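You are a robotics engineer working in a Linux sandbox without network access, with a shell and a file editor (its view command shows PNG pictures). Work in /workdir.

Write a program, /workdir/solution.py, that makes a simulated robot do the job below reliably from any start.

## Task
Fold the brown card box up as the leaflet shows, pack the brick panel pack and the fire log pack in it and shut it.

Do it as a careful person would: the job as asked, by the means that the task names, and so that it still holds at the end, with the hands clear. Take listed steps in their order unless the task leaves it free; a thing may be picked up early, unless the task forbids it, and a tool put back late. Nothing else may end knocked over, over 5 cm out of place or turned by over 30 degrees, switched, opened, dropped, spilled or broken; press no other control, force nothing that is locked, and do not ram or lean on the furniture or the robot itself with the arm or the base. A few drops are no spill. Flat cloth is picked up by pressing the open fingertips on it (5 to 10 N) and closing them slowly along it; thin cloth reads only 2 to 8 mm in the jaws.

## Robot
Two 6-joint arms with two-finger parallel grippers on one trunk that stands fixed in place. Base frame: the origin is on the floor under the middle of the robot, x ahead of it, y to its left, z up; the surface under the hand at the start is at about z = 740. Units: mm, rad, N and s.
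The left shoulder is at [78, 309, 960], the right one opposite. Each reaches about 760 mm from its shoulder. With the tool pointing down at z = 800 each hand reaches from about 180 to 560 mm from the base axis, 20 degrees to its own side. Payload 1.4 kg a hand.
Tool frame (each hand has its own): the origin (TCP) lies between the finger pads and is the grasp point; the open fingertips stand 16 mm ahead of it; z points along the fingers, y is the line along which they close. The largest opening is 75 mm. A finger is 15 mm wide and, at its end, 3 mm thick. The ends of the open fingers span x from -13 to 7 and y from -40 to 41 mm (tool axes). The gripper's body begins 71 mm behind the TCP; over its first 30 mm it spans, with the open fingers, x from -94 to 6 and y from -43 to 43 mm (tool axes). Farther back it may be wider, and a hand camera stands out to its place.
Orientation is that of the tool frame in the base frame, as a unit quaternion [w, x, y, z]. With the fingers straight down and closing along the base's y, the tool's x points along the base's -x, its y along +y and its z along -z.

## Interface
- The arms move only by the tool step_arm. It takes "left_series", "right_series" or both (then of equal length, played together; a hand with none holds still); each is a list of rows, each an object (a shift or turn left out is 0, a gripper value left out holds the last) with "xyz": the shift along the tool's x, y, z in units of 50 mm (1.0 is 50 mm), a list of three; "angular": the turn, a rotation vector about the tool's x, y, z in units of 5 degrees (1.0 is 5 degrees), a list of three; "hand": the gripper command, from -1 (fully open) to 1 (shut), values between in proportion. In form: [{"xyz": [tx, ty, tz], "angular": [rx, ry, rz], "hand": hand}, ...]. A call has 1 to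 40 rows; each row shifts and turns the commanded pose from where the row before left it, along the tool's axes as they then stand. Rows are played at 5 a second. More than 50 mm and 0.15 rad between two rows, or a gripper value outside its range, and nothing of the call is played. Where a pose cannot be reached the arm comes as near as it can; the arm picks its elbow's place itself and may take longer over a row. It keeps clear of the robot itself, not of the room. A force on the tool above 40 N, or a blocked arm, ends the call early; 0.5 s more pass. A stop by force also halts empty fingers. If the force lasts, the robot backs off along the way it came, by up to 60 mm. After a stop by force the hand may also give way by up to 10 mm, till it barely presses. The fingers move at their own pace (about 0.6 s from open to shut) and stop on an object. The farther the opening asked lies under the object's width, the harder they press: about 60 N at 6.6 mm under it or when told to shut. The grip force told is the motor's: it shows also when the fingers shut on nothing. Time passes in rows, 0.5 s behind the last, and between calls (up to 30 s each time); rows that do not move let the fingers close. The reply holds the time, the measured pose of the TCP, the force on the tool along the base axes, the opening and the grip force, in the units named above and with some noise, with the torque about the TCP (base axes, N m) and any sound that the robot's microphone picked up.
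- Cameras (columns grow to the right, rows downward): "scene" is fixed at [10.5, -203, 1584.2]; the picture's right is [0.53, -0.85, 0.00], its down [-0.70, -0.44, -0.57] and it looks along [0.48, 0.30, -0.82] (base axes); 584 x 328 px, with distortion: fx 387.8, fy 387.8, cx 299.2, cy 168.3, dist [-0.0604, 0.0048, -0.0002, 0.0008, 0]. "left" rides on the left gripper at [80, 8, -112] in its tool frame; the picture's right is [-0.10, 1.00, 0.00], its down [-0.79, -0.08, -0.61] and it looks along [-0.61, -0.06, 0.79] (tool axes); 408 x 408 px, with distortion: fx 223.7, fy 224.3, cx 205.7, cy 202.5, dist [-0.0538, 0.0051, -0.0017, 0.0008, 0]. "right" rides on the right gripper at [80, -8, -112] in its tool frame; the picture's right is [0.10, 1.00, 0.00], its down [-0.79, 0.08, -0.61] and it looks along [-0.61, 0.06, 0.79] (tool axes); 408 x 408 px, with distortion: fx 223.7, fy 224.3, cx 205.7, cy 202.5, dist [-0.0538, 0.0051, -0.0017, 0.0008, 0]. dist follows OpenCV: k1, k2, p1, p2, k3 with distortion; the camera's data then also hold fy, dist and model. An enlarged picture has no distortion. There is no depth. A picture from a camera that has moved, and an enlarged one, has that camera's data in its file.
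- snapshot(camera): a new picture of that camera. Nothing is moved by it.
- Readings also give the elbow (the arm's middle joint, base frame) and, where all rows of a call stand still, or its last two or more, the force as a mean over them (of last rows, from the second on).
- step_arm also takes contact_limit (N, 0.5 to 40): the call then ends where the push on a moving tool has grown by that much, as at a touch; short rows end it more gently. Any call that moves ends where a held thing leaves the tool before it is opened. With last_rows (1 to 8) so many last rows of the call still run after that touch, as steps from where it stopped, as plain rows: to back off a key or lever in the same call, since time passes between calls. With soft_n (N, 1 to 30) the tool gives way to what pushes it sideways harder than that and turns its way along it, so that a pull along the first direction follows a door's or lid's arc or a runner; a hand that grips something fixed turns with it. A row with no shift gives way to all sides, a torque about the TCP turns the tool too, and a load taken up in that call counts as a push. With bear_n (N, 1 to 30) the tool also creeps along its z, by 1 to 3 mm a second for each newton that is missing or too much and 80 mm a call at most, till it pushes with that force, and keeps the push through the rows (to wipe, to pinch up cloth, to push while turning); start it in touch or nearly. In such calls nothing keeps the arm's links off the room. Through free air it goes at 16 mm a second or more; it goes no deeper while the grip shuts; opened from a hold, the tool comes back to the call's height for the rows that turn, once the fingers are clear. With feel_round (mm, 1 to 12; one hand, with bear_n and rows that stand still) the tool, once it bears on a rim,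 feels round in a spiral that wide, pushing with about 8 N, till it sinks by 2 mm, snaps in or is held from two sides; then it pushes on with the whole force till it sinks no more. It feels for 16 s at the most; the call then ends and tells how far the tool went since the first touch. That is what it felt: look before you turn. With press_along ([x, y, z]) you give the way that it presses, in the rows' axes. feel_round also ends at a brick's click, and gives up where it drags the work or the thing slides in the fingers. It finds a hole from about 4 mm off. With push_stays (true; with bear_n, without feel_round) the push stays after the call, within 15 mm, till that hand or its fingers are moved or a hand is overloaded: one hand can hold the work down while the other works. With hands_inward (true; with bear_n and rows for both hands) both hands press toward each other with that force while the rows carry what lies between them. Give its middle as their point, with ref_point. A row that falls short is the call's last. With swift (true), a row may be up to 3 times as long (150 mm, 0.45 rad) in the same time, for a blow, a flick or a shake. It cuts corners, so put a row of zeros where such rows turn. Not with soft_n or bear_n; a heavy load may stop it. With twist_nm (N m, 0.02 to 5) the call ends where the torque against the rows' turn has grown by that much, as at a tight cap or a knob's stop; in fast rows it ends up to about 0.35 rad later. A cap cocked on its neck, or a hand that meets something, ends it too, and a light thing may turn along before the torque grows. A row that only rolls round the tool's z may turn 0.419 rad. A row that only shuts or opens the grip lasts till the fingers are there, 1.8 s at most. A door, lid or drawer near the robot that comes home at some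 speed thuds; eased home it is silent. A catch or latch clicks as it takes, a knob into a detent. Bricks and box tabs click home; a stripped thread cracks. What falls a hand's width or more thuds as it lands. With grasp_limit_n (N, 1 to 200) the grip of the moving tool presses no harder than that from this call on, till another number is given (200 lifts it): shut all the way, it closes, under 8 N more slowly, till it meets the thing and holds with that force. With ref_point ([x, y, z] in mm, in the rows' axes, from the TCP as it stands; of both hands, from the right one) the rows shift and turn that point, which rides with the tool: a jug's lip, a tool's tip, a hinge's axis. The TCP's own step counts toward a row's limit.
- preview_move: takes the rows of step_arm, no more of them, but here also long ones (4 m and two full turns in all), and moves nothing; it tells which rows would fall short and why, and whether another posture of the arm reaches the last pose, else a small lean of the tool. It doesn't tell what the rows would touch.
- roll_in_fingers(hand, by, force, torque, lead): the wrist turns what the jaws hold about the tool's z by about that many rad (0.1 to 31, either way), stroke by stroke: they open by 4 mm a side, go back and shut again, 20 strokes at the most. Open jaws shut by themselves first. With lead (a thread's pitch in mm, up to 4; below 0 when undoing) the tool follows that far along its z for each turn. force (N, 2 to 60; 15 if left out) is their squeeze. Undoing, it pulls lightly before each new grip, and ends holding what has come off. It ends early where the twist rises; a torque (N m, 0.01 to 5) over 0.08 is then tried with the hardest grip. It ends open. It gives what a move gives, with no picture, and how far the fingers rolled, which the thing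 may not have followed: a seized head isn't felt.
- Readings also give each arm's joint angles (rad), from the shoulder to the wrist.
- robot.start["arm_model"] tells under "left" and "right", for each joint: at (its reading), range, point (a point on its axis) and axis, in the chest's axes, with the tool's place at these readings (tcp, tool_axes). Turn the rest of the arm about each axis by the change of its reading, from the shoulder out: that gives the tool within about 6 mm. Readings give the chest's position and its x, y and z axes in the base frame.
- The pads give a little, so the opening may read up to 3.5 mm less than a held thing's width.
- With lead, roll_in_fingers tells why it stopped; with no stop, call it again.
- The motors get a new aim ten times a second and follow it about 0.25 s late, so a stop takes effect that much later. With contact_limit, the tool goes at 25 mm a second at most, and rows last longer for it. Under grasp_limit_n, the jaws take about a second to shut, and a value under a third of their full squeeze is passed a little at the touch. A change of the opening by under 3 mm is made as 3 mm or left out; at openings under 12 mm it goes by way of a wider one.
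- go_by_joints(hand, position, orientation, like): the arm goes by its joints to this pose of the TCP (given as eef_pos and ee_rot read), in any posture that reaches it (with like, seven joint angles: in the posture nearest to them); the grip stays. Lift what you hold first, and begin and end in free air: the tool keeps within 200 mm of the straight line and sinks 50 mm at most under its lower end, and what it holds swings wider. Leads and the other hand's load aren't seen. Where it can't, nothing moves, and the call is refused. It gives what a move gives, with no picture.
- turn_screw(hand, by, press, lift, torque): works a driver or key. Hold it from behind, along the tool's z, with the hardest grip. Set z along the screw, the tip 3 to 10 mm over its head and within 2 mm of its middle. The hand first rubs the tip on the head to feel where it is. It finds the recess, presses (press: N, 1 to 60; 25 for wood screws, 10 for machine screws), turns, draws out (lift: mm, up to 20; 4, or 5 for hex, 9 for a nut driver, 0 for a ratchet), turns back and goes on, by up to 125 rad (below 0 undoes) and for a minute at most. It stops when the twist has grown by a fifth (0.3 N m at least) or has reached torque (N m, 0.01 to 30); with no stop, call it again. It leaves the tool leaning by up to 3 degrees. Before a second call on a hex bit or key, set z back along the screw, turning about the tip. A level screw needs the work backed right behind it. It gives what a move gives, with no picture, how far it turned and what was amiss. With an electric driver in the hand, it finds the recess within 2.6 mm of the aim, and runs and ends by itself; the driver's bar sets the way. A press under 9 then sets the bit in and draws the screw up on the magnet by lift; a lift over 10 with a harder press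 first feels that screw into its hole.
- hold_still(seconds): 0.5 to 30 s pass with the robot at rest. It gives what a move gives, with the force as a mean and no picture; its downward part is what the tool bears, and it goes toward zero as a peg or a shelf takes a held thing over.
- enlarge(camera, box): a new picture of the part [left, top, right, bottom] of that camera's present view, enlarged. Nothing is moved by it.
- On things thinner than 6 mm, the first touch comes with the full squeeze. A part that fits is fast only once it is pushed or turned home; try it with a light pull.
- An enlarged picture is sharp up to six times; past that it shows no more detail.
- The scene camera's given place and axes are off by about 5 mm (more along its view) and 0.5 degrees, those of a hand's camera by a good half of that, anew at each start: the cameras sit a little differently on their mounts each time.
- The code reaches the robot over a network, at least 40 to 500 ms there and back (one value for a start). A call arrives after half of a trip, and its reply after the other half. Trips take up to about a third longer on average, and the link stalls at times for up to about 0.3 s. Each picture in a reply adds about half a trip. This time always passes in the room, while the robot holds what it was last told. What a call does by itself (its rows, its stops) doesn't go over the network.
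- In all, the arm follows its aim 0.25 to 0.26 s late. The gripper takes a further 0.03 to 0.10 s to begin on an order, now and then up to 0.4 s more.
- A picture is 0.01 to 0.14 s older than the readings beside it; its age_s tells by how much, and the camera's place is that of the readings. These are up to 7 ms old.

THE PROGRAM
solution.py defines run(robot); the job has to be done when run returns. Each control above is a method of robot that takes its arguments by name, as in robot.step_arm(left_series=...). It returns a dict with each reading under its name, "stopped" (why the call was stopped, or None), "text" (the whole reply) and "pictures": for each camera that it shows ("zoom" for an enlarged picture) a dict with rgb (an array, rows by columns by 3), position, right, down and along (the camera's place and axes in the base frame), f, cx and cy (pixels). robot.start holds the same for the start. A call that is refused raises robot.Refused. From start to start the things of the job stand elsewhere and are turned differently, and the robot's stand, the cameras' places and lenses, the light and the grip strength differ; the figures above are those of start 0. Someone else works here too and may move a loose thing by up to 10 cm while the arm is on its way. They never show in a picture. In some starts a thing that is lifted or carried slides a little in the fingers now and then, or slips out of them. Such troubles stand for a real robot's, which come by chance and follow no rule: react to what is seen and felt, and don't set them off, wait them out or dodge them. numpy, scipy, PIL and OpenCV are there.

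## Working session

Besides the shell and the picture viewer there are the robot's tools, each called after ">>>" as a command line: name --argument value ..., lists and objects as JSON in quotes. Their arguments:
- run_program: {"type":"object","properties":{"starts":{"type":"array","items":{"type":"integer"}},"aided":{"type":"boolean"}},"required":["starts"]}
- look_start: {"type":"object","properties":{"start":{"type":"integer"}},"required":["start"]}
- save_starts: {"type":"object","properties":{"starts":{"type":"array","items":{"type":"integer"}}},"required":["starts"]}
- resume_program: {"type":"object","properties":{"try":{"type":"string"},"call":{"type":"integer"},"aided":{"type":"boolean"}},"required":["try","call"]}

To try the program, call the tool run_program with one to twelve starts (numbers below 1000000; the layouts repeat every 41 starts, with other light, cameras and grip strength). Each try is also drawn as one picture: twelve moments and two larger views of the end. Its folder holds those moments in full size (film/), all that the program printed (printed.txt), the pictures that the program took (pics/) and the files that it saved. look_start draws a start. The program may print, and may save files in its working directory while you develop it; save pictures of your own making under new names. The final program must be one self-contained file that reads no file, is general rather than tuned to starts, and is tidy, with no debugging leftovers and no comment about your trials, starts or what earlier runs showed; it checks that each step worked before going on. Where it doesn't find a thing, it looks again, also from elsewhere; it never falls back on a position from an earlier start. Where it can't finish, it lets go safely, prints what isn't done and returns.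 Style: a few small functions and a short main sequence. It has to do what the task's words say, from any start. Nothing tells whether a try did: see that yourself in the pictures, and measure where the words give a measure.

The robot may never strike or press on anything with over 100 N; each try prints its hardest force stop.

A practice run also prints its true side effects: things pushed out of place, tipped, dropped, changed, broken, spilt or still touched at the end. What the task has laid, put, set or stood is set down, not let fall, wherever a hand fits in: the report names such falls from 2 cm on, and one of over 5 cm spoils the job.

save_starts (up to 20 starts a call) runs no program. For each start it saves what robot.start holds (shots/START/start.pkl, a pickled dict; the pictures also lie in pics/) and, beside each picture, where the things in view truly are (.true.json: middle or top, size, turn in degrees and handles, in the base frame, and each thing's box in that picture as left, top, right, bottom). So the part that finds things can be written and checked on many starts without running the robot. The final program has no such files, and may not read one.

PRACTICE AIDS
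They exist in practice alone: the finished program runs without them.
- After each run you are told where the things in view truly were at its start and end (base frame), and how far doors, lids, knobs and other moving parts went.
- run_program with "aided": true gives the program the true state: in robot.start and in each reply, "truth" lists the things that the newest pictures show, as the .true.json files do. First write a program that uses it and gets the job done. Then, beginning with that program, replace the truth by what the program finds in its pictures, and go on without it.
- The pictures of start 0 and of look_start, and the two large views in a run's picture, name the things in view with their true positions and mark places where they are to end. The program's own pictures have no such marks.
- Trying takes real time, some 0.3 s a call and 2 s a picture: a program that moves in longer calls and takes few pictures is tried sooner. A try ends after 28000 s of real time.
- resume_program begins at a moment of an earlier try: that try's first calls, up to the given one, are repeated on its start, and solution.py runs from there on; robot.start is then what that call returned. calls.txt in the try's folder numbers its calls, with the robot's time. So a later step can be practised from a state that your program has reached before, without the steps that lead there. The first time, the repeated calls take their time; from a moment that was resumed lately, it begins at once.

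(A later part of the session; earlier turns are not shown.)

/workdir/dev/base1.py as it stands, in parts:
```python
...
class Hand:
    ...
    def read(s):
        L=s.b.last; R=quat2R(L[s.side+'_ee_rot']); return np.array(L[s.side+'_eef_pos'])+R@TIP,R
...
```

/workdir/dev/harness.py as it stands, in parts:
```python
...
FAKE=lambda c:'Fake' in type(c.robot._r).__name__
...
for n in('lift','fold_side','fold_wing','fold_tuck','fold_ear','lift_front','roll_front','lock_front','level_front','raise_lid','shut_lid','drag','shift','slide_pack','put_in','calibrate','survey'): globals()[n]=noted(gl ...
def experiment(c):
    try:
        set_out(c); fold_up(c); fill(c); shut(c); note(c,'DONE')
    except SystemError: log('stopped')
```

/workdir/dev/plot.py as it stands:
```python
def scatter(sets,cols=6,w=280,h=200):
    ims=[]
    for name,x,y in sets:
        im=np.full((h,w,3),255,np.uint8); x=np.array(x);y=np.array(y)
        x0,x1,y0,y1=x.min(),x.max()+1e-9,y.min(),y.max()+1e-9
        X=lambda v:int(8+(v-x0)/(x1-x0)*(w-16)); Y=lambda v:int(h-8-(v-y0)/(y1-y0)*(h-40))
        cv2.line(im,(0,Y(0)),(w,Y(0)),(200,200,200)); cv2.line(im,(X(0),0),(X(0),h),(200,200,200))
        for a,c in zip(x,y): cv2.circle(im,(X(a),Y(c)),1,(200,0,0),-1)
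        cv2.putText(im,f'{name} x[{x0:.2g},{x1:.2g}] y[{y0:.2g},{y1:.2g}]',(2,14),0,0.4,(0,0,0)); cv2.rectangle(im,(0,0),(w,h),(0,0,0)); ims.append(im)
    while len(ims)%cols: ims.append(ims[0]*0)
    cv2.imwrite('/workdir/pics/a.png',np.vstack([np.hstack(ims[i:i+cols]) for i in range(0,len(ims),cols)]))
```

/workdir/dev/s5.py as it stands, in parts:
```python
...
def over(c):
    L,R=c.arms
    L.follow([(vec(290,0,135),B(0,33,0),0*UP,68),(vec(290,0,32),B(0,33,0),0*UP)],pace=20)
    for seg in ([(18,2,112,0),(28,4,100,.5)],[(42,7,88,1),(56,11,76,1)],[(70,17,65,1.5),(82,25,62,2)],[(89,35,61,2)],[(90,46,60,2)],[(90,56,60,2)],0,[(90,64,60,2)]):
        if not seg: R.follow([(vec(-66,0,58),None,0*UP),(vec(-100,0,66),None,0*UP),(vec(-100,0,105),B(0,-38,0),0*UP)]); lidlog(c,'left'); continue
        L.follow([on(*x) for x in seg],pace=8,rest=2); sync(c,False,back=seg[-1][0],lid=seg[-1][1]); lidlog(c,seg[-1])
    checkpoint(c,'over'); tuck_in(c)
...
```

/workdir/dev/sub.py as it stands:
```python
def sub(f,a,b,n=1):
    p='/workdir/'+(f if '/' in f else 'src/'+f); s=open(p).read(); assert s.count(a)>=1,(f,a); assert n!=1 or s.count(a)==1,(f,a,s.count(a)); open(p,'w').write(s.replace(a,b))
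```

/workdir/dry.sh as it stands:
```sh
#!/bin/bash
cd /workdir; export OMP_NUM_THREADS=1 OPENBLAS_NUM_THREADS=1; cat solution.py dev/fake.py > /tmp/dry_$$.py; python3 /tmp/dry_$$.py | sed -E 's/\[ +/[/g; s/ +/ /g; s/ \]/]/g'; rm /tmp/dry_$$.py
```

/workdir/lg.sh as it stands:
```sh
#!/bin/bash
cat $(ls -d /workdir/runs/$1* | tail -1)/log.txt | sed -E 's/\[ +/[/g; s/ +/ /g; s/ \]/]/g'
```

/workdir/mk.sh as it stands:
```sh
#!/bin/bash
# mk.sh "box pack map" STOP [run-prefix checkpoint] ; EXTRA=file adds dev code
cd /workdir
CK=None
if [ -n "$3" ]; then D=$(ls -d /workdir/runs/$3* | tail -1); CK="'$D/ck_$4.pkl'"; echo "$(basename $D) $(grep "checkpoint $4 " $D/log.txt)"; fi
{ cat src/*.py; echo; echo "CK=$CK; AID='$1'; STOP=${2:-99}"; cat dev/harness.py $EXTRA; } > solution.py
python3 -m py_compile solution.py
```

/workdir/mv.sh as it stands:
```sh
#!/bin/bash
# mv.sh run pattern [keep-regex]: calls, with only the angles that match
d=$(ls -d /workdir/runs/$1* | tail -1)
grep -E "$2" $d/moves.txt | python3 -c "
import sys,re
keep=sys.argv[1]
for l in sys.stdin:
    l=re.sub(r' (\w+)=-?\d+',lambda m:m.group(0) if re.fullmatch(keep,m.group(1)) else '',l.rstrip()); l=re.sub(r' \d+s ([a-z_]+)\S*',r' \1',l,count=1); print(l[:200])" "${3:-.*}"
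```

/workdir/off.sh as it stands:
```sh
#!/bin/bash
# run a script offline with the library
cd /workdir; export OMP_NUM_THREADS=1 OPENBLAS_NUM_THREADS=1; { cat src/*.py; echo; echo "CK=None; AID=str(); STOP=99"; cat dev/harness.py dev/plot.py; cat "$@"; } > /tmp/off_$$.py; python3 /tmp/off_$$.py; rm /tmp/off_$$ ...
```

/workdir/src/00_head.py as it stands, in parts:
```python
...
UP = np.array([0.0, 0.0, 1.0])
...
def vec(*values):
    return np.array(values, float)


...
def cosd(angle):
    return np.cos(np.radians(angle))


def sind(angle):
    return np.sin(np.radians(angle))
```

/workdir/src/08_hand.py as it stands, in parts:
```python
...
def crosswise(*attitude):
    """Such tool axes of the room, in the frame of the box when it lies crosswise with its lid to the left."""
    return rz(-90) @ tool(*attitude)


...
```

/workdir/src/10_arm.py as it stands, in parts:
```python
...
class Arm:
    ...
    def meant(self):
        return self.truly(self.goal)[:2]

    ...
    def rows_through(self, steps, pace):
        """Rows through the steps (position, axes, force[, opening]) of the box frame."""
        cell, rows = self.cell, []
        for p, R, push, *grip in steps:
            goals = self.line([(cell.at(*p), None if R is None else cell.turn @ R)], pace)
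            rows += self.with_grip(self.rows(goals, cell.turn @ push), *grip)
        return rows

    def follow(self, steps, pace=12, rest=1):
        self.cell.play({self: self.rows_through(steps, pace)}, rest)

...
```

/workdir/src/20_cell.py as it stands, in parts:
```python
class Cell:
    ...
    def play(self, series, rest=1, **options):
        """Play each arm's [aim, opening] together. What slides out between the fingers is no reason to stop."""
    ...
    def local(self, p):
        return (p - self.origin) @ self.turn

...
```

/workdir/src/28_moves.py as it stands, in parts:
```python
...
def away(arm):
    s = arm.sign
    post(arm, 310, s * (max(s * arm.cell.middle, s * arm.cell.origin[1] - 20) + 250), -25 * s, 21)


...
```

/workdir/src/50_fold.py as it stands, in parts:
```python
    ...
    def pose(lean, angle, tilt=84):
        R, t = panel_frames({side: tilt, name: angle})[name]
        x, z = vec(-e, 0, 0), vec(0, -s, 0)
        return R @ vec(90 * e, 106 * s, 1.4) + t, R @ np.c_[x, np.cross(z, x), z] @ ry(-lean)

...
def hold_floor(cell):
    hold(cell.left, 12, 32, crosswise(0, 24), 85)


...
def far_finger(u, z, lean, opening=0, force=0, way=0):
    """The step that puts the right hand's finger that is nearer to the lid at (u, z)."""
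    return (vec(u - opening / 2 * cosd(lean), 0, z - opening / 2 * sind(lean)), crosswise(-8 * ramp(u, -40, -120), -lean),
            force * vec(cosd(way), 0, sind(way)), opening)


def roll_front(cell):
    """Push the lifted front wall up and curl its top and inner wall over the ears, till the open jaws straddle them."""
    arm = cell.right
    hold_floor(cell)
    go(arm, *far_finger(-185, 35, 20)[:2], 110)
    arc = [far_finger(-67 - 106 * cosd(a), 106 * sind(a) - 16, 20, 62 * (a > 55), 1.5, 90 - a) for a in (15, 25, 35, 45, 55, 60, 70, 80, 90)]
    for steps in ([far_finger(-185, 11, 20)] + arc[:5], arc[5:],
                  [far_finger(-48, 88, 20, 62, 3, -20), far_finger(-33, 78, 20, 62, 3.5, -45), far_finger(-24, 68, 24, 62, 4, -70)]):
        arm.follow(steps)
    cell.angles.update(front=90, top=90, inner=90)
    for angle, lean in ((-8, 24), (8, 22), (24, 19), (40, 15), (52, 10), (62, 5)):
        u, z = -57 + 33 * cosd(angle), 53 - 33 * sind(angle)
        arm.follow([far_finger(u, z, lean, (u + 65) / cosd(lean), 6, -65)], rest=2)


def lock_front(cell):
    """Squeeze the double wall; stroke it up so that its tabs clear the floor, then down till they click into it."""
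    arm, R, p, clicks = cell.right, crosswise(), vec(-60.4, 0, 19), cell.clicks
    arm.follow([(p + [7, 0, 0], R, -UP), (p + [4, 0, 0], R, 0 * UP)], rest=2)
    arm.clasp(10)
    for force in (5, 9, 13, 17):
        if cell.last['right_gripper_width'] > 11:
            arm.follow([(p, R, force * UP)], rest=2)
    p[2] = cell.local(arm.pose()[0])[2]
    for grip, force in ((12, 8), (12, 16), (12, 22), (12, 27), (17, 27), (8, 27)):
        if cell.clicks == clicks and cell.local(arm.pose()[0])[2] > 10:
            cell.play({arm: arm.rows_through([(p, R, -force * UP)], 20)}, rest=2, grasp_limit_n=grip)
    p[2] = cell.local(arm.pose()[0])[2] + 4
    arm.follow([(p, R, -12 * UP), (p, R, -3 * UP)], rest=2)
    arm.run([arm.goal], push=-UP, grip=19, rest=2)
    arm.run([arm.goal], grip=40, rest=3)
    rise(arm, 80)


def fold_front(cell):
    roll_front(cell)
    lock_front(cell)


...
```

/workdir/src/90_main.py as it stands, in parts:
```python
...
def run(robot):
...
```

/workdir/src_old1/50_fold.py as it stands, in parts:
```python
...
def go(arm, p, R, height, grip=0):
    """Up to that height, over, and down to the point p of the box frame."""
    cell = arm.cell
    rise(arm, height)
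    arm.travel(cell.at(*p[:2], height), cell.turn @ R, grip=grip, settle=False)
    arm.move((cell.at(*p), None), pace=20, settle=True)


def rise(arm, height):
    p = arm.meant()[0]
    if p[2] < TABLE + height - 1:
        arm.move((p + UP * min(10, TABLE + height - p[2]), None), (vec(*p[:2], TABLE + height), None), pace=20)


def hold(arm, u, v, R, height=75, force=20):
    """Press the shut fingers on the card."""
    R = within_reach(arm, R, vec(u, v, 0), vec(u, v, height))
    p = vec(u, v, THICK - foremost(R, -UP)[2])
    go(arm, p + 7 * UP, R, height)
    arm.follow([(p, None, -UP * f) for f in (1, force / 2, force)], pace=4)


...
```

```bash
cd /workdir && grep -h "other arm" runs/*/log.txt | cut -c1-330 | tail -5; ./lg.sh 058_start13 | grep -E "fold_ear" | tail -2 | cut -c1-200; sed -n 41,80p dev/fake.py | cut -c1-250
```

```text
#258 528s R[-12.9 -16.5  98.8] e[  2.1 -16.5   3.8] box(381,25,742;2) LB=102 LF=75 LS=70 RB=102 RF=76 RS=68 right hand out of reach, approached as far as the arm can: row 10 (row 10: the arm would meet the other arm; short by 5.0 mm and 0.0 rad)
#262 567s L[ 9.7 35.6  5.7] e[  4.7   3.6 -89.3] box(376,-63,741;89) FW=90 IW=69 LB=83 LF=92 LS=88 RB=85 RF=92 RS=88 WT=73 left hand out of reach, approached as far as the arm can: row 3 (row 3: the arm would meet the other arm; short by 14.0 mm and 0.035 rad)
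#293 626s L[185.2 112.9  89.3] e[ 5.2 -7.1  4.3] w39.9 box(381,-56,742;89) FW=89 IW=90 LB=83 LS=89 RB=85 RS=89 WT=89 left hand out of reach, approached as far as the arm can: row 17 (row 17: the arm would meet the other arm; short by 6.0 mm and 0.052 rad)
#322 675s L[172.2  92.5   2.2] e[-0.8 -1.9  1.5] w40.2 box(304,11,742;-1) FW=89 IW=90 LB=83 LS=89 RB=85 RS=90 WT=89 left hand out of reach, approached as far as the arm can: row 2 (row 2: the arm would meet the other arm; short by 13.0 mm and 0.035 rad)
  #476 945s rise<fold_ear R[-59.4 -51.7 69.8] e[1.6 -2.1 -15.2] w29.5 right hand out of reach, approached as far as the arm can: row 4 (row 4: the arm would meet the other arm; short by 14.0 mm and 0.0 rad)
 > fold_ear right front #476 box(387,74;0) back=-2 front=1 LBE=73 LFE=-1 LS=79 lid=1 RBE=88 RFE=89 RS=80
 > fold_ear left front #507 box(387,74;0) front=1 LBE=73 LFE=89 LS=80 RBE=88 RFE=89 RS=80
from scipy.spatial import cKDTree
def cloud(opening):
    rng=np.random.default_rng(0); P=[]
    for S in hand_solids(opening)+[block((60,108),(-30,30),(-112,-160)),block((-20,80),(-8,8),(-140,-160))]:
        for i in range(len(S)):
            for j in range(i): P.append(np.linspace(S[i],S[j],int(np.linalg.norm(S[i]-S[j])/7)+2))
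    return np.vstack(P)
_cl={}
def body(a,q,g):
    g=int(round(g/5)*5)
    if g not in _cl: _cl[g]=cloud(g)
    p,R,pts,_=a.truly(q); H=_cl[g]@R.T+p
    links=np.vstack([np.linspace(pts[i],pts[i+1],12) for i in (1,2,3)]+[np.linspace(pts[4],p+R@vec(-44,0,-150),5)])
    return H,_cl[g],links
def guard(H,L,s):
    own=np.vstack([L[:12],np.linspace(vec(60,300*s,830),vec(60,300*s,960),6)])
    return min(np.hypot(np.maximum(H[:,0]-148,0),np.maximum(H[:,2]-828,0)).min()-32,cKDTree(own).query(H)[0].min()-90)
def boxcloud(c):
    P=[];N=[]
    for n,(R,t) in panel_frames(c.angles).items():
        o=np.array(PANELS[n][3],float); E=np.vstack([np.linspace(a,b,int(np.linalg.norm(a-b)/4)+2) for a,b in zip(o,np.roll(o,-1,0))]); E=np.vstack([E,(E+E.mean(0))/2])
        P.append((np.c_[E,np.full(len(E),1.4)]@R.T+t)@c.turn.T+c.origin); N+=[n]*len(E)
    return np.vstack(P),N
RODS={0:(555,-309),1:(455,-209),2:(555,-359),3:(505,-309),4:(505,-259),5:(555,-309),6:(505,-309),7:(505,-259),8:(555,-309),9:(455,-209),10:(555,-209),11:(555,-359),12:(505,-209),13:(555,-159),14:(555,-259),15:(505,-309),16:(505,-159),17:(605,-359),18
_n=int(re.search(r'start(\d+)',CK).group(1)) if CK else int(os.environ.get('S',0))
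WORST={}; ROD=vec(*RODS[_n])
REC=[]
def clearance(f):
    c=f.spy.cell
    if not getattr(c,'found',0) and not CK or os.environ.get('QUICK'): return
    if 'shift' in [x.function for x in __import__('inspect').stack(0)] and f.g['right']<5: return
    B={a.side:body(a,a.now,f.g[a.side]) for a in c.arms}; os.environ.get('REC') and REC.append((B,boxcloud(c)[0]))
    (H1,_,L1),(H2,_,L2)=B.values(); t1,t2=cKDTree(H1),cKDTree(H2)
    d={'hands':min(t1.query(H2)[0].min(),t1.query(L2)[0].min()-36,t2.query(L1)[0].min()-36,cKDTree(L1).query(L2)[0].min()-72)}
    P,N=boxcloud(c); T=cKDTree(P)
    for k,(H,loc,L) in B.items():
        hi=loc[:,2]<-55; dd,ii=T.query(H[hi]); j=dd.argmin(); d[f'{k}{"cam" if loc[hi][j,0]>20 else ""}-{N[ii[j]]}']=dd[j]
        fi=(loc[:,2]>=-55)&(loc[:,2]<-14); dd,ii=T.query(H[fi]); j=dd.argmin(); d[f'{k}finger-{N[ii[j]]}']=dd[j]+7
        d[k+'-table']=H[hi,2].min()-TABLE
        d[k+'-guard']=guard(H,L,1 if k=='left' else -1)+10
```

```bash
cd /workdir && cat > /tmp/ed.py <<'E'
s=open('src/50_fold.py').read()
s=s.replace("hold(cell.left, 12, 32, crosswise(0, 24), 85)","hold(cell.left, 6, 32, crosswise(0, 24), 85)")
s=s.replace("(52, 10), (62, 5))","(52, 12), (60, 10))")
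a=s.index('def lock_front'); b=s.index("    p[2] = cell.local(arm.pose()[0])[2]\n    for grip, force")
s=s[:a]+'''def astride(lean, opening, force, grip=()):
    """The step that lays the right hand's outer pad against the front wall's top edge."""
    p = vec(-65.4, 0, 53.6) + opening / 2 * vec(cosd(lean), 0, -sind(lean)) - 31 * vec(sind(lean), 0, cosd(lean))
    return (p, crosswise(0, lean), -force * UP, *grip)


def lock_front(cell):
    """Squeeze the double wall with a rocking of the hand that lifts its tabs over the floor; stroke it down till they click."""
    arm, R, p, clicks = cell.right, crosswise(), vec(-60.4, 0, 19), cell.clicks
    away(cell.left)
    for lean in (12, 16, 20):
        arm.follow([astride(turn, 26 + turn / 2, 1, [26 + turn / 2]) for turn in (0, lean / 2, lean)], rest=2)
        cell.play({arm: arm.rows_through([astride(lean, 10 + lean / 2, 4, [0])], 3)}, rest=5, grasp_limit_n=10)
        for turn in (lean / 2, 0):
            arm.follow([astride(turn, 10 + turn / 2, 4)], pace=4, rest=2)
        if cell.last['right_gripper_width'] < 11:
            break
'''+s[b:]
open('src/50_fold.py','w').write(s)
E
python3 /tmp/ed.py; ./mk.sh "box pack map" 10 058_start13 8; S=13 ./dry.sh | tail
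```

```text
058_start13 == checkpoint 8 call 580 1144s
 > roll_front {'hands': 24, 'left-left back ear': 5, 'left-right back ear': 8} (array([370. , -20.4, 767.3]), ['follow', 'roll_front', 'g', 'fold_front', 'fold'])
 > lock_front {'hands': 20} (array([370. , -24.7, 762.3]), ['run', 'rise', 'post', 'away', 'lock_front'])
stopped
```

>>> resume_program --try "058_start13" --call 580 --aided true

```text
start 13: the program ran to its end; ended at 1604 s after 261 calls; force stops 0; side effects: none; picture: runs/061_start13/film.png
truly, at the start (base frame, mm): brown card box middle [416.0, 214.0, 741.0], turned -112.0 degrees; brick panel pack middle [484.0, -58.0, 748.0], turned 139.0 degrees; brown card box inside top [417.0, 213.0, 743.0], turned -112.0 degrees; fire log pack middle [728.0, 72.0, 748.0], turned 9.0 degrees; brown card box front wall middle [332.0, 247.0, 741.0], turned to -0.0 degrees (shut 90.0, open 0.0); brown card box wall top middle [305.0, 258.0, 741.0], turned to -0.0 degrees (shut 90.0, open 0.0); brown card box inner wall middle [279.0, 269.0, 741.0], turned to -0.0 degrees (shut 90.0, open 0.0); brown card box left front ear middle [370.0, 342.0, 741.0], turned to -0.0 degrees (shut 90.0, open 0.0); brown card box right front ear middle [294.0, 153.0, 741.0], turned to -0.0 degrees (shut 90.0, open 0.0); brown card box left side middle [453.0, 309.0, 741.0], turned to -0.0 degrees (shut 90.0, open 0.0); brown card box right side middle [378.0, 119.0, 741.0], turned to -0.0 degrees (shut 90.0, open 0.0); brown card box back wall middle [499.0, 181.0, 741.0], turned to -0.0 degrees (shut 90.0, open 0.0); brown card box left back ear middle [536.0, 276.0, 741.0], turned to 0.0 degrees (shut 90.0, open 0.0); brown card box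 right back ear middle [461.0, 86.0, 741.0], turned to 0.0 degrees (shut 90.0, open 0.0); stair tread middle [533.0, -592.0, 773.0], turned -94.0 degrees; stair tread middle [533.0, -270.0, 773.0], turned 96.0 degrees
truly, at the end (base frame, mm): brown card box middle [369.0, 29.0, 742.0], turned 3.0 degrees; brick panel pack middle [335.0, -376.0, 748.0], turned 93.0 degrees; brown card box inside top [369.0, 31.0, 743.0], turned 3.0 degrees; fire log pack middle [336.0, -282.0, 748.0], turned -27.0 degrees; brown card box inner wall middle [374.0, -89.0, 781.0], turned to 66.7 degrees (shut 90.0, open 0.0); brown card box left lid wing middle [270.0, 202.0, 742.0], turned to 0.1 degrees (shut 90.0, open 0.0); brown card box lid flap middle [357.0, 283.0, 742.0], turned to 0.3 degrees (shut 90.0, open 0.0); brown card box left front ear middle [319.0, -38.0, 772.0], turned to 80.7 degrees (shut 90.0, open 0.0); brown card box lid middle [361.0, 203.0, 742.0], turned to 0.0 degrees (shut 90.0, open 0.0); brown card box left back ear middle [311.0, 96.0, 771.0], turned to 72.3 degrees (shut 90.0, open 0.0); brass tie rod middle [555.0, -158.0, 836.0], turned 90.0 degrees; brown card box wall top middle [374.0, -88.0, 754.0], turned to 13.3 degrees (shut 90.0, open 0.0); brown card box right front ear middle [426.0, -38.0, 772.0], turned to 71.6 degrees (shut 90.0, open 0.0); brown card box right back ear middle [419.0, 94.0, 772.0], turned to 86.8 degrees (shut 90.0, open 0.0); brown card box left side middle [288.0, 26.0, 767.0], turned to 79.9 degrees (shut 90.0, open 0.0); brown card box back wall middle [365.0, 119.0, 742.0], turned to -0.0 degrees (shut 90.0, open 0.0)
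truly, parts that move: brown card box front wall turns from 90 (shut) to 0 (open) degrees: -0 at the start, -0.7 to 93.3 on the way, 12.6 at the end; brown card box wall top turns from 90 (shut) to 0 (open) degrees: -0 at the start, -0.7 to 60.5 on the way, 13.3 at the end; brown card box inner wall turns from 90 (shut) to 0 (open) degrees: -0 at the start, -0.4 to 122.5 on the way, 66.7 at the end; brown card box left front ear turns from 90 (shut) to 0 (open) degrees: -0 at the start, -1.5 to 150.4 on the way, 80.7 at the end; brown card box right front ear turns from 90 (shut) to 0 (open) degrees: -0 at the start, -2.3 to 149.9 on the way, 71.6 at the end; brown card box left side turns from 90 (shut) to 0 (open) degrees: -0 at the start, -0 to 135.1 on the way, 79.9 at the end; brown card box right side turns from 90 (shut) to 0 (open) degrees: -0 at the start, -0 to 135.5 on the way, 79.5 at the end; brown card box back wall turns from 90 (shut) to 0 (open) degrees: -0 at the start, -2.5 to 1.6 on the way, -0 at the end
```

```bash
cd /workdir && ./mv.sh 061 ' (roll_front|lock_front|level_front)' 'front|top|inner|LS' | head -40
```

```text
#589 roll_front R[-126.1 -6.5 74.3] e[1.7 -6.5 3.4] w0.0 box(370,28;90) front=49 inner=4 LS=80 top=5
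#590 roll_front R[-94.9 -5.2 81.4] e[1.3 -5.2 2.] w62.1 box(370,28;90) front=86 inner=6 LS=80 top=7
#591 roll_front R[-54.5 -1.6 55.4] e[-2.2 -1.6 0.] w62.1 box(370,28;90) front=93 inner=13 LS=80 top=53
#592 roll_front R[-47.3 -2.9 52.9] e[-2.6 -2.9 4.4] w46.0 box(370,28;90) front=93 inner=22 LS=81 top=54
#593 roll_front R[-45.5 -3.3 50.9] e[-0.9 -3.3 10.7] w42.9 box(370,28;90) front=93 inner=27 LS=82 top=54
#594 roll_front R[-44.4 -2.8 48.7] e[1.6 -2.8 15.7] w39.9 box(370,28;90) front=92 inner=37 LS=82 top=50
#595 roll_front R[-44.9 -3.2 47.7] e[3.5 -3.2 20.3] w36.3 box(370,28;90) front=92 inner=55 LS=83 top=41
#596 roll_front R[-46.2 -3.5 46.2] e[4.6 -3.5 22.2] w32.5 box(370,28;90) front=92 inner=82 LS=83 top=22
#597 roll_front R[-50.2 -3.4 35.4] e[2.5 -3.4 13.1] w25.9 box(370,28;90) front=91 inner=93 LS=85 top=42
#601 lock_front R[-53.3 -9.3 40.1] e[2.9 -9.3 20.1] w32.3 box(375,27;91 tilt1) front=88 inner=96 LS=85 top=40
#602 lock_front R[-57. -10.2 38.7] e[7. -10.2 17.1] w22.2 box(374,28;91) front=89 inner=108 LS=86 top=40
#603 lock_front R[-57.8 -10.7 39.9] e[4.4 -10.7 17.8] w16.4 box(374,28;91) front=90 inner=114 LS=86 top=41
#604 lock_front R[-58.2 -11.2 40.8] e[2.2 -11.2 18.2] w12.9 box(374,28;91) front=90 inner=120 LS=87 top=41
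#605 lock_front R[-50.8 -9.8 42.7] e[6.8 -9.8 23.6] w34.5 box(376,32;91) front=86 inner=95 LS=86 top=36
#606 lock_front R[-57.3 -10.5 39.6] e[8. -10.5 18.3] w19.2 box(376,30;91) front=89 inner=114 LS=86 top=42
#607 lock_front R[-58.3 -11.2 40.7] e[4.5 -11.2 18.8] w12.3 box(376,30;91) front=90 inner=122 LS=87 top=44
#608 lock_front R[-57.5 -10.7 40.4] e[2.9 -10.7 17.8] w11.1 box(376,30;91) front=90 inner=122 LS=87 top=44
#609 lock_front R[-52.7 -9.6 41.1] e[6.4 -9.6 22.8] w36.4 box(376,30;91) front=86 inner=98 LS=87 top=35
#610 lock_front R[-60.4 -9.7 36.8] e[6.2 -9.7 15.7] w17.8 box(376,29;91) front=90 inner=122 LS=87 top=44
#611 lock_front R[-59.5 -10.3 37.9] e[3.9 -10.3 16.1] w13.8 box(376,28;91) front=90 inner=122 LS=87 top=44
#612 lock_front R[-58.8 -10.1 38.1] e[1.6 -10.1 15.5] w11.6 box(376,28;91) front=90 inner=122 LS=87 top=44
#613 lock_front R[-63.9 -7.2 40.4] e[-3.5 -7.2 2.3] w11.4 box(372,23;91 tilt1) front=90 inner=122 LS=87 top=45
#614 lock_front R[-65.8 -7.3 35.9] e[-5.4 -7.3 -2.2] w10.8 box(373,21;91) front=90 inner=122 LS=88 top=49
#615 lock_front R[-67.7 -6.2 28.9] e[-7.3 -6.2 -9.2] w9.7 box(373,21;91) front=90 inner=121 LS=88 top=56
#616 lock_front R[-68.4 -6.1 22.3] e[-8. -6.1 -15.8] w9.1 box(373,20;91) front=90 inner=120 LS=88 top=60
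#617 lock_front R[-68.7 -5.6 21.1] e[-8.3 -5.6 -17.] w8.7 box(373,20;91) front=90 inner=119 LS=88 top=60
#618 lock_front R[-69. -5.3 18.7] e[-8.6 -5.3 -19.4] w9.1 box(373,20;91) front=90 inner=119 LS=88 top=60
#619 lock_front R[-64.5 -5.1 32.6] e[-4.1 -5.1 9.8] w8.9 box(371,23;91 tilt2) front=90 inner=119 LS=88 top=60
#620 lock_front R[-62.1 -6.1 39.2] e[-1.7 -6.1 16.4] w19.2 box(372,18;91 tilt4) front=89 inner=112 LS=88 top=49
#621 lock_front R[-60.9 -6.9 42.4] e[-0.5 -6.9 19.7] w40.4 box(372,17;91) front=83 inner=87 LS=87 top=38
#640 roll_front R[-118. -8.1 95.] e[9.8 -8.1 24.2] w0.6 box(374,29;92) front=52 inner=73 LS=80 top=33
#641 roll_front R[-87.8 -4.6 101.3] e[8.3 -4.6 21.9] w62.1 box(374,29;92) front=52 inner=73 LS=80 top=33
#642 roll_front R[-55.6 3.9 65.5] e[-3.3 3.9 10.1] w62.1 box(374,29;92) front=51 inner=76 LS=80 top=35
#643 roll_front R[-45.9 4.1 67.1] e[-1.3 4.1 18.6] w46.3 box(374,29;92) front=67 inner=74 LS=82 top=36
#644 roll_front R[-41. 3.3 66.5] e[3.7 3.3 26.3] w42.4 box(374,29;92) front=73 inner=74 LS=84 top=36
#645 roll_front R[-35.4 3.7 63.6] e[10.5 3.7 30.6] w39.2 box(374,29;92) front=81 inner=73 LS=89 top=36
#646 roll_front R[-34.1 3.4 61.9] e[14.3 3.4 34.6] w36.0 box(374,29;92) front=83 inner=72 LS=91 top=36
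#647 roll_front R[-34.1 2.8 60.] e[16.8 2.8 36.] w29.7 box(374,29;92) front=85 inner=72 LS=92 top=36
#648 roll_front R[-35.1 3.3 57.9] e[17.7 3.3 35.7] w26.6 box(374,29;92) front=86 inner=71 LS=92 top=36
#651 lock_front R[-44.5 1.4 52.] e[11.7 1.4 32.] w32.7 box(375,29;92) front=74 inner=76 LS=90 top=38
```

```bash
cd /workdir && cat > /tmp/ed.py <<'E'
exec(open('dev/sub.py').read())
sub('src/50_fold.py','''    for angle, lean in ((-8, 24), (8, 22), (24, 19), (40, 15), (52, 12), (60, 10)):
        u, z = -57 + 33 * cosd(angle), 53 - 33 * sind(angle)
        arm.follow([far_finger(u, z, lean, (u + 65) / cosd(lean), 6, -65)], rest=2)
''','''    for angle, lean, force in ((-8, 24, 4), (8, 22, 6), (24, 19, 7), (40, 16, 7), (52, 13, 7), (60, 11, 5)):
        u, z = -57 + 31 * cosd(angle), 53 - 31 * sind(angle)
        for more in (0, 2, 4):
            arm.follow([far_finger(u, z, lean, (u + 80) / cosd(lean), force + more, -80 - max(0, angle) / 2.5)], rest=2)
            if (arm.pose()[0] - arm.meant()[0])[2] < 9:
                break
    arm.follow([far_finger(u, z, lean, 32, 1, -90)], rest=2)
''')
sub('dev/harness.py','''def experiment(c):''','''TRIES=[0]
_look=look
def look(c,names=()):
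    _look(c,names)
    if isinstance(names,dict) and not all(c.angles[n]>=a for n,a in names.items()):
        TRIES[0]+=1
        if TRIES[0]>int(os.environ.get('RETRY',RETRY)): raise SystemError('retry')
def experiment(c):''')
sub('mk.sh','STOP=${2:-99}"','STOP=${2:-99}; RETRY=${RETRY:-0}"')
sub('off.sh','STOP=99"','STOP=99; RETRY=9"')
E
python3 /tmp/ed.py; ./mk.sh "box pack map" 10 058_start13 8; S=13 ./dry.sh | tail
```

```text
058_start13 == checkpoint 8 call 580 1144s
 > roll_front {'left-left back ear': 5, 'left-right back ear': 8}
stoppedTraceback (most recent call last):
  File "/tmp/ed.py", line 21, in <module>
    sub('mk.sh','STOP=${2:-99}"','STOP=${2:-99}; RETRY=${RETRY:-0}"')
    ~~~^^^^^^^^^^^^^^^^^^^^^^^^^^^^^^^^^^^^^^^^^^^^^^^^^^^^^^^^^^^^^^
  File "<string>", line 2, in sub
FileNotFoundError: [Errno 2] No such file or directory: '/workdir/src/mk.sh'
```

```bash
cd /workdir && cat dev/sub.py; sed -i 's/STOP=${2:-99}"/STOP=${2:-99}; RETRY=${RETRY:-0}"/' mk.sh; sed -i 's/STOP=99"/STOP=99; RETRY=9"/' off.sh; grep -c TRIES dev/harness.py; ./mk.sh "box pack map" 10 058_start13 8; S=13 ./dry.sh | tail
```

```text
def sub(f,a,b,n=1):
    p='/workdir/'+(f if '/' in f else 'src/'+f); s=open(p).read(); assert s.count(a)>=1,(f,a); assert n!=1 or s.count(a)==1,(f,a,s.count(a)); open(p,'w').write(s.replace(a,b))
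3
058_start13 == checkpoint 8 call 580 1144s
 > roll_front {'left-left back ear': 5, 'left-right back ear': 8}
stopped
```

>>> resume_program --try "058_start13" --call 580 --aided true

```text
start 13: the program ran to its end; ended at 1255 s after 67 calls; force stops 0; side effects: none; picture: runs/062_start13/film.png
truly, at the start (base frame, mm): brown card box middle [416.0, 214.0, 741.0], turned -112.0 degrees; brick panel pack middle [484.0, -58.0, 748.0], turned 139.0 degrees; brown card box inside top [417.0, 213.0, 743.0], turned -112.0 degrees; fire log pack middle [728.0, 72.0, 748.0], turned 9.0 degrees; brown card box front wall middle [332.0, 247.0, 741.0], turned to -0.0 degrees (shut 90.0, open 0.0); brown card box wall top middle [305.0, 258.0, 741.0], turned to -0.0 degrees (shut 90.0, open 0.0); brown card box inner wall middle [279.0, 269.0, 741.0], turned to -0.0 degrees (shut 90.0, open 0.0); brown card box left front ear middle [370.0, 342.0, 741.0], turned to -0.0 degrees (shut 90.0, open 0.0); brown card box right front ear middle [294.0, 153.0, 741.0], turned to -0.0 degrees (shut 90.0, open 0.0); brown card box left side middle [453.0, 309.0, 741.0], turned to -0.0 degrees (shut 90.0, open 0.0); brown card box right side middle [378.0, 119.0, 741.0], turned to -0.0 degrees (shut 90.0, open 0.0); brown card box back wall middle [499.0, 181.0, 741.0], turned to -0.0 degrees (shut 90.0, open 0.0); brown card box left back ear middle [536.0, 276.0, 741.0], turned to 0.0 degrees (shut 90.0, open 0.0); brown card box right back ear middle [461.0, 86.0, 741.0], turned to 0.0 degrees (shut 90.0, open 0.0); stair tread middle [533.0, -592.0, 773.0], turned -94.0 degrees; stair tread middle [533.0, -270.0, 773.0], turned 96.0 degrees
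truly, at the end (base frame, mm): brown card box middle [375.0, 30.0, 742.0], turned 1.0 degrees; brick panel pack middle [335.0, -376.0, 748.0], turned 93.0 degrees; brown card box inside top [375.0, 31.0, 743.0], turned 1.0 degrees; fire log pack middle [336.0, -282.0, 748.0], turned -27.0 degrees; brown card box wall top middle [376.0, -32.0, 793.0], turned to 90.0 degrees (shut 90.0, open 0.0); brown card box front wall middle [376.0, -35.0, 767.0], turned to 89.4 degrees (shut 90.0, open 0.0); brown card box inner wall middle [376.0, -28.0, 767.0], turned to 89.2 degrees (shut 90.0, open 0.0); brown card box left lid wing middle [283.0, 206.0, 742.0], turned to 0.1 degrees (shut 90.0, open 0.0); brown card box left side middle [298.0, 29.0, 767.0], turned to 89.2 degrees (shut 90.0, open 0.0); brass tie rod middle [555.0, -158.0, 836.0], turned 90.0 degrees; brown card box lid flap middle [373.0, 284.0, 742.0], turned to 0.1 degrees (shut 90.0, open 0.0); brown card box lid middle [373.0, 204.0, 742.0], turned to -0.1 degrees (shut 90.0, open 0.0); brown card box left back ear middle [325.0, 98.0, 767.0], turned to 72.7 degrees (shut 90.0, open 0.0); brown card box back wall middle [374.0, 119.0, 742.0], turned to 0.0 degrees (shut 90.0, open 0.0); brown card box right back ear middle [423.0, 92.0, 767.0], turned to 88.0 degrees (shut 90.0, open 0.0); brown card box right side middle [452.0, 30.0, 767.0], turned to 89.2 degrees (shut 90.0, open 0.0)
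truly, parts that move: brown card box front wall turns from 90 (shut) to 0 (open) degrees: -0 at the start, -0 to 93.3 on the way, 89.4 at the end; brown card box wall top turns from 90 (shut) to 0 (open) degrees: -0 at the start, -0 to 97.1 on the way, 90 at the end; brown card box inner wall turns from 90 (shut) to 0 (open) degrees: -0 at the start, -0 to 107 on the way, 89.2 at the end; brown card box left front ear turns from 90 (shut) to 0 (open) degrees: -0 at the start, -0 to 110.8 on the way, 89.6 at the end; brown card box right front ear turns from 90 (shut) to 0 (open) degrees: -0 at the start, -0 to 110.5 on the way, 89.6 at the end; brown card box left side turns from 90 (shut) to 0 (open) degrees: -0 at the start, -0 to 90.1 on the way, 89.2 at the end; brown card box right side turns from 90 (shut) to 0 (open) degrees: -0 at the start, -0 to 90.1 on the way, 89.2 at the end; brown card box back wall turns from 90 (shut) to 0 (open) degrees: -0 at the start, -0.2 to 0.3 on the way, 0 at the end
```

```bash
cd /workdir && ./mv.sh 062 ' (roll_front|lock_front|level_front)' 'front|top|inner|LS' | head -40
```

```text
#591 roll_front R[-126.5 -5.2 75.] e[1.3 -5.2 4.2] w0.0 box(370,28;90) front=48 inner=5 LS=80 top=6
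#592 roll_front R[-93.6 -5.3 82.] e[2.5 -5.3 2.6] w62.1 box(370,28;90) front=87 inner=6 LS=80 top=7
#593 roll_front R[-54.3 -1.4 56.] e[-2. -1.4 0.6] w62.1 box(370,28;90) front=93 inner=13 LS=80 top=54
#594 roll_front R[-52.7 -1. 51.8] e[0.4 -1. 6.4] w59.3 box(370,28;90) front=93 inner=14 LS=81 top=57
#595 roll_front R[-52.6 -2.5 48.7] e[0.5 -2.5 10.9] w59.3 box(370,28;90) front=93 inner=21 LS=82 top=58
#596 roll_front R[-53. -2.1 45.8] e[0.1 -2.1 8.] w59.3 box(370,28;90) front=93 inner=24 LS=82 top=58
#597 roll_front R[-52. -2.7 44.9] e[2.3 -2.7 13.4] w55.5 box(370,28;90) front=92 inner=29 LS=84 top=59
#598 roll_front R[-51.6 -2.6 43.3] e[2.7 -2.6 11.7] w55.5 box(370,28;90) front=92 inner=31 LS=85 top=60
#599 roll_front R[-52.3 -1.7 42.] e[2. -1.7 10.4] w55.5 box(370,28;90) front=92 inner=32 LS=85 top=60
#600 roll_front R[-50. -2.7 43.5] e[6.6 -2.7 17.2] w49.0 box(370,28;90) front=92 inner=34 LS=86 top=60
#601 roll_front R[-50.1 -1.4 41.9] e[6.5 -1.4 15.5] w49.1 box(370,28;90) front=91 inner=35 LS=86 top=61
#602 roll_front R[-50.4 -1.6 41.3] e[6.3 -1.6 14.9] w49.1 box(370,28;90) front=91 inner=38 LS=87 top=60
#603 roll_front R[-48.9 -2.5 40.2] e[10.1 -2.5 16.5] w43.0 box(370,28;90) front=91 inner=43 LS=89 top=61
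#604 roll_front R[-49.3 -1.9 38.7] e[9.7 -1.9 15.] w43.1 box(370,28;90) front=91 inner=46 LS=89 top=60
#605 roll_front R[-66.7 0.7 11.6] e[-7.7 0.7 -12.1] w43.0 box(370,28;90) front=89 inner=62 LS=90 top=97
#606 roll_front R[-61.6 -0.2 14.3] e[-0.9 -0.2 -8.1] w39.2 box(370,28;90) front=89 inner=59 LS=90 top=96
#607 roll_front R[-53.2 -0.9 19.] e[4. -0.9 -4.1] w32.6 box(370,28;90) front=88 inner=52 LS=90 top=95
#610 lock_front R[-52.6 -5.8 22.4] e[3.6 -5.8 2.5] w32.5 box(378,30;91) front=90 inner=56 LS=90 top=96
#611 lock_front R[-54.2 -7. 23.3] e[9.8 -7. 1.7] w25.5 box(378,31;90) front=90 inner=63 LS=90 top=95
#612 lock_front R[-53.4 -7.2 23.3] e[8.7 -7.2 1.2] w21.4 box(378,31;90) front=90 inner=68 LS=89 top=92
#613 lock_front R[-53.8 -7.8 23.1] e[6.6 -7.8 0.5] w19.2 box(378,31;90) front=89 inner=69 LS=89 top=92
#614 lock_front R[-53.8 -5. 21.6] e[3.8 -5. 2.5] w34.1 box(377,31;91) front=89 inner=63 LS=89 top=92
#615 lock_front R[-55.6 -6.4 22.3] e[9.7 -6.4 1.] w26.0 box(377,31;91) front=90 inner=78 LS=89 top=85
#616 lock_front R[-55.6 -6.6 22.1] e[7.1 -6.6 0.2] w18.0 box(377,31;91) front=90 inner=94 LS=89 top=74
#617 lock_front R[-57.7 -6.8 21.4] e[2.7 -6.8 -1.2] w8.9 box(377,31;91) front=90 inner=107 LS=88 top=73
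#618 lock_front R[-57.9 -5.9 19.6] e[2.5 -5.9 -1.8] w8.9 box(377,31;91) front=90 inner=107 LS=88 top=73
#619 lock_front R[-58.4 -5.3 17.6] e[2. -5.3 -3.8] w8.9 box(377,31;91) front=90 inner=107 LS=88 top=74
#620 lock_front R[-58.7 -5. 16.3] e[1.7 -5. -5.1] w9.0 box(377,31;91) front=90 inner=105 LS=89 top=76
#621 lock_front R[-58.8 -4.8 15.3] e[1.6 -4.8 -6.2] w9.0 box(377,31;91) front=90 inner=100 LS=89 top=80 heard: click, click
#622 lock_front R[-59.1 -4.3 21.5] e[1.3 -4.3 2.3] w9.0 box(375,30;91) front=90 inner=100 LS=89 top=80
#623 lock_front R[-59.1 -3.2 22.2] e[1.3 -3.2 2.9] w19.0 box(375,30;91) front=90 inner=99 LS=89 top=80
#624 lock_front R[-58.8 -3.5 23.] e[1.6 -3.5 3.7] w40.0 box(375,30;91) front=90 inner=99 LS=89 top=80
#637 level_front R[-57.6 2.7 54.1] e[-0.1 2.7 1.1] w0.0 box(375,30;91) front=90 inner=99 LS=89 top=80
#638 level_front R[-56.6 2.9 52.9] e[0.9 2.9 -0.1] w0.0 box(375,30;91) front=90 inner=98 LS=89 top=81
#639 level_front R[-56.4 3.3 49.9] e[1.1 3.3 -3.] w0.0 box(375,30;91) front=90 inner=90 LS=89 top=89
#640 level_front R[-56.4 3.5 49.1] e[1.1 3.5 -3.9] w0.0 box(375,30;91) front=90 inner=89 LS=89 top=90
#641 level_front R[-55.1 -2.1 71.1] e[2.4 -2.1 4.1] w0.0 box(375,30;91) front=89 inner=89 LS=89 top=90
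```

```bash
cd /workdir && cat > /tmp/ed.py <<'E'
s=open('src/50_fold.py').read()
a=s.index('def roll_front'); b=s.index('def fold_front')
s=s[:a]+'''def raise_front(arm):
    """Push the lifted front wall up and tip its top and inner wall over."""
    go(arm, *far_finger(-185, 35, 20)[:2], 110)
    arc = [far_finger(-67 - 106 * cosd(a), 106 * sind(a) - 16, 20, 62 * (a > 55), 1.5, 90 - a) for a in (15, 25, 35, 45, 55, 60, 70, 80, 90)]
    for steps in ([far_finger(-185, 11, 20)] + arc[:5], arc[5:],
                  [far_finger(-48, 88, 20, 62, 3, -20), far_finger(-33, 78, 20, 62, 3.5, -45), far_finger(-24, 68, 24, 62, 4, -70)]):
        arm.follow(steps)


def raise_curled_front(arm):
    """The same for a wall that was rolled over before and has sprung back: the near finger pushes it up."""
    def near_finger(angle, gap, lean, opening, force=0):
        u, z = -64 - 40 * cosd(angle) - gap, 40 * sind(angle)
        return far_finger(u + opening * cosd(lean), z + opening * sind(lean), lean, opening, force, 90 - angle)

    front = arm.cell.angles['front']
    go(arm, *near_finger(front, 24, 40, 75)[:2], 110, grip=75)
    arm.follow([near_finger(angle, 2, 40, 75, 2.5) for angle in np.linspace(front, 90, 5)])
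    arm.follow([near_finger(90, 1, 32, 60, 3), far_finger(-24, 57, 24, 46, 6, -65)], rest=2)


def roll_front(cell):
    """Raise the front wall and curl its top and inner wall over the ears, till the open jaws straddle them."""
    arm = cell.right
    hold_floor(cell)
    (raise_curled_front if cell.angles['top'] + cell.angles['inner'] > 45 else raise_front)(arm)
    cell.angles.update(front=90, top=90, inner=90)
    for angle, lean, force in ((-8, 24, 4), (8, 22, 6), (24, 19, 7), (40, 16, 7), (52, 13, 7), (60, 11, 5)):
        u, z = -57 + 31 * cosd(angle), 53 - 31 * sind(angle)
        for more in (0, 2, 4, 6)[:1 if angle < 30 else 4]:
            arm.follow([far_finger(u, z, lean, (u + 80) / cosd(lean), force + more, -80 if angle < 30 else -108)], rest=2)
            if (arm.pose()[0] - arm.meant()[0])[2] < 9:
                break
    arm.follow([far_finger(u, z, lean, 32, 1, -90)], rest=2)


def astride(lean, opening, force, *grip):
    """The step that lays the right hand's near pad against the front wall's top edge."""
    p = vec(-65.4, 0, 53.6) + opening / 2 * vec(cosd(lean), 0, -sind(lean)) - 31 * vec(sind(lean), 0, cosd(lean))
    return (p, crosswise(0, lean), -force * UP, *grip)


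def lock_front(cell):
    """Squeeze the double wall with a rocking of the hand that lifts its tabs over the floor; stroke it down till they click."""
    arm, R, clicks = cell.right, crosswise(), cell.clicks
    away(cell.left)
    for lean in (17, 21, 25):
        arm.follow([astride(turn, 26 + turn / 2, 1, 26 + turn / 2) for turn in (0, lean / 2, lean)], rest=2)
        cell.play({arm: arm.rows_through([astride(lean, 10 + lean / 2, 4, 0)], 3)}, rest=5, grasp_limit_n=12)
        for turn in (lean / 2, 0):
            arm.follow([astride(turn, 10 + turn / 2, 4)], pace=4, rest=2)
        if cell.last['right_gripper_width'] < 11:
            break
    p = vec(-60.4, 0, cell.local(arm.pose()[0])[2])
    for grip, force in ((12, 12), (12, 21), (12, 27), (17, 28), (22, 29), (9, 28)):
        if cell.clicks == clicks and cell.local(arm.pose()[0])[2] > 9 and cell.last['right_gripper_width'] > 5:
            cell.play({arm: arm.rows_through([(p, R, -force * UP)], 20)}, rest=2, grasp_limit_n=grip)
    p[2] = cell.local(arm.pose()[0])[2] + 4
    arm.follow([(p, R, -12 * UP), (p, R, -3 * UP)], rest=2)
    arm.run([arm.goal], push=-UP, grip=19, rest=2)
    arm.run([arm.goal], grip=40, rest=3)
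    rise(arm, 80)


'''+s[b:]
open('src/50_fold.py','w').write(s)
E
python3 /tmp/ed.py; cat > dev/x1.py <<'E'
_lock=lock_front
def lock_front(c):
    if not getattr(c,'spoiled',0):
        c.spoiled=1; away(c.left); c.right.run([c.right.goal],grip=70,rest=3); rise(c.right,110)
        if FAKE(c): c.angles.update(front=52,top=53,inner=50)
    else: _lock(c)
E
RETRY=2 EXTRA=dev/x1.py ./mk.sh "box pack map" 99 058_start13 8; S=13 ./dry.sh | tail -20 | cut -c1-220
```

```text
058_start13 == checkpoint 8 call 580 1144s
 > roll_front {'left-left back ear': 5, 'left-right back ear': 8}
 > roll_front {'hands': 5, 'left-right back ear': 8, 'left-left back ear': 5} (array([370. , -9.3, 804.1]), ['follow', 'raise_curled_front', 'roll_front', 'g', 'fold_front'])
 > put_in brick panel pack {'right-J6': 8}
 > shut_lid {'left-tuck': 0, 'left-right wing': 7}
 > DONE {}
```

```bash
cd /workdir && cat > /tmp/ed.py <<'E'
exec(open('dev/sub.py').read())
sub('50_fold.py','''    arm.follow([near_finger(angle, 2, 40, 75, 2.5) for angle in np.linspace(front, 90, 5)])
    arm.follow([near_finger(90, 1, 32, 60, 3), far_finger(-24, 57, 24, 46, 6, -65)], rest=2)''','''    for angle, lean, opening in zip(np.linspace(front, 90, 4), (40, 40, 40, 36), (75, 75, 66, 54)):
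        arm.follow([near_finger(angle, 2, lean, opening, 2.5)])
    arm.follow([far_finger(-24, 57, 24, 46, 6, -65)], rest=2)''')
E
python3 /tmp/ed.py; RETRY=2 EXTRA=dev/x1.py ./mk.sh "box pack map" 99 058_start13 8; S=13 ./dry.sh | tail -20 | cut -c1-220
```

```text
058_start13 == checkpoint 8 call 580 1144s
 > roll_front {'left-left back ear': 5, 'left-right back ear': 8}
 > roll_front {'hands': 22, 'left-right back ear': 8, 'left-left back ear': 5} (array([370. , -26.4, 800.3]), ['follow', 'raise_curled_front', 'roll_front', 'g', 'fold_front'])
 > put_in brick panel pack {'right-J6': 8}
 > shut_lid {'left-tuck': 0, 'left-right wing': 7}
 > DONE {}
```

>>> resume_program --try "058_start13" --call 580 --aided true

```text
start 13: the program ran to its end; ended at 1330 s after 111 calls; force stops 0; side effects: none; picture: runs/063_start13/film.png
truly, at the start (base frame, mm): brown card box middle [416.0, 214.0, 741.0], turned -112.0 degrees; brick panel pack middle [484.0, -58.0, 748.0], turned 139.0 degrees; brown card box inside top [417.0, 213.0, 743.0], turned -112.0 degrees; fire log pack middle [728.0, 72.0, 748.0], turned 9.0 degrees; brown card box front wall middle [332.0, 247.0, 741.0], turned to -0.0 degrees (shut 90.0, open 0.0); brown card box wall top middle [305.0, 258.0, 741.0], turned to -0.0 degrees (shut 90.0, open 0.0); brown card box inner wall middle [279.0, 269.0, 741.0], turned to -0.0 degrees (shut 90.0, open 0.0); brown card box left front ear middle [370.0, 342.0, 741.0], turned to -0.0 degrees (shut 90.0, open 0.0); brown card box right front ear middle [294.0, 153.0, 741.0], turned to -0.0 degrees (shut 90.0, open 0.0); brown card box left side middle [453.0, 309.0, 741.0], turned to -0.0 degrees (shut 90.0, open 0.0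); brown card box right side middle [378.0, 119.0, 741.0], turned to -0.0 degrees (shut 90.0, open 0.0); brown card box back wall middle [499.0, 181.0, 741.0], turned to -0.0 degrees (shut 90.0, open 0.0); brown card box left back ear middle [536.0, 276.0, 741.0], turned to 0.0 degrees (shut 90.0, open 0.0); brown card box right back ear middle [461.0, 86.0, 741.0], turned to 0.0 degrees (shut 90.0, open 0.0); stair tread middle [533.0, -592.0, 773.0], turned -94.0 degrees; stair tread middle [533.0, -270.0, 773.0], turned 96.0 degrees
truly, at the end (base frame, mm): brown card box middle [375.0, 42.0, 742.0], turned 2.0 degrees; brick panel pack middle [335.0, -376.0, 748.0], turned 93.0 degrees; brown card box inside top [374.0, 44.0, 743.0], turned 2.0 degrees; fire log pack middle [336.0, -282.0, 748.0], turned -27.0 degrees; brown card box inner wall middle [378.0, -27.0, 796.0], turned to 62.7 degrees (shut 90.0, open 0.0); brown card box wall top middle [379.0, -52.0, 786.0], turned to 48.9 degrees (shut 90.0, open 0.0); brown card box left front ear middle [326.0, -23.0, 771.0], turned to 86.7 degrees (shut 90.0, open 0.0); brown card box front wall middle [378.0, -38.0, 762.0], turned to 52.7 degrees (shut 90.0, open 0.0); brown card box left lid wing middle [276.0, 215.0, 742.0], turned to 0.1 degrees (shut 90.0, open 0.0); brass tie rod middle [555.0, -158.0, 836.0], turned 90.0 degrees; brown card box left back ear middle [319.0, 109.0, 770.0], turned to 72.4 degrees (shut 90.0, open 0.0); brown card box right front ear middle [428.0, -18.0, 771.0], turned to 86.7 degrees (shut 90.0, open 0.0); brown card box left side middle [295.0, 39.0, 767.0], turned to 82.3 degrees (shut 90.0, open 0.0); brown card box lid middle [367.0, 216.0, 742.0], turned to 0.0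 degrees (shut 90.0, open 0.0); brown card box lid flap middle [364.0, 296.0, 742.0], turned to 0.1 degrees (shut 90.0, open 0.0); brown card box back wall middle [371.0, 132.0, 742.0], turned to -0.1 degrees (shut 90.0, open 0.0)
truly, parts that move: brown card box front wall turns from 90 (shut) to 0 (open) degrees: -0 at the start, -0 to 93.3 on the way, 52.7 at the end; brown card box wall top turns from 90 (shut) to 0 (open) degrees: -0 at the start, -0 to 94 on the way, 48.9 at the end; brown card box inner wall turns from 90 (shut) to 0 (open) degrees: -0 at the start, -0 to 112.5 on the way, 62.7 at the end; brown card box left front ear turns from 90 (shut) to 0 (open) degrees: -0 at the start, -0 to 111.5 on the way, 86.7 at the end; brown card box right front ear turns from 90 (shut) to 0 (open) degrees: -0 at the start, -0 to 110.8 on the way, 86.7 at the end; brown card box left side turns from 90 (shut) to 0 (open) degrees: -0 at the start, -0 to 89.6 on the way, 82.3 at the end; brown card box right side turns from 90 (shut) to 0 (open) degrees: -0 at the start, -0 to 89.6 on the way, 82.3 at the end; brown card box back wall turns from 90 (shut) to 0 (open) degrees: -0 at the start, -0.5 to 3 on the way, -0.1 at the end
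```

```bash
cd /workdir && ./lg.sh 063 | sed -E 's/ (L|R)(B|F)E=[0-9]+//g' | cut -c1-170
```

```text
 > roll_front #603 box(370,28;90) front=88 inner=57 LS=89 RS=89 top=89
 box v1 0.88 d[2. -2. -0.2] front=50/52 top=85/50 inner=72/34
 > roll_front #631 box(369,34;91) front=88 inner=62 LS=89 RS=89 top=86
 > lock_front #647 box(372,38;92) front=52 inner=63 LS=83 RS=83 top=49
 box v2 0.88 d[1.9 -2.6 0.] front=52/52 top=28/49 inner=86/63
 > roll_front #672 box(372,38;92) front=88 inner=89 LS=88 RS=88 top=70
 > lock_front #685 box(375,42;92) front=54 inner=63 LS=83 RS=83 top=49
 box v3 0.88 d[0.9 -2.5 0.5] front=52/53 top=50/49 inner=64/63
stopped
```

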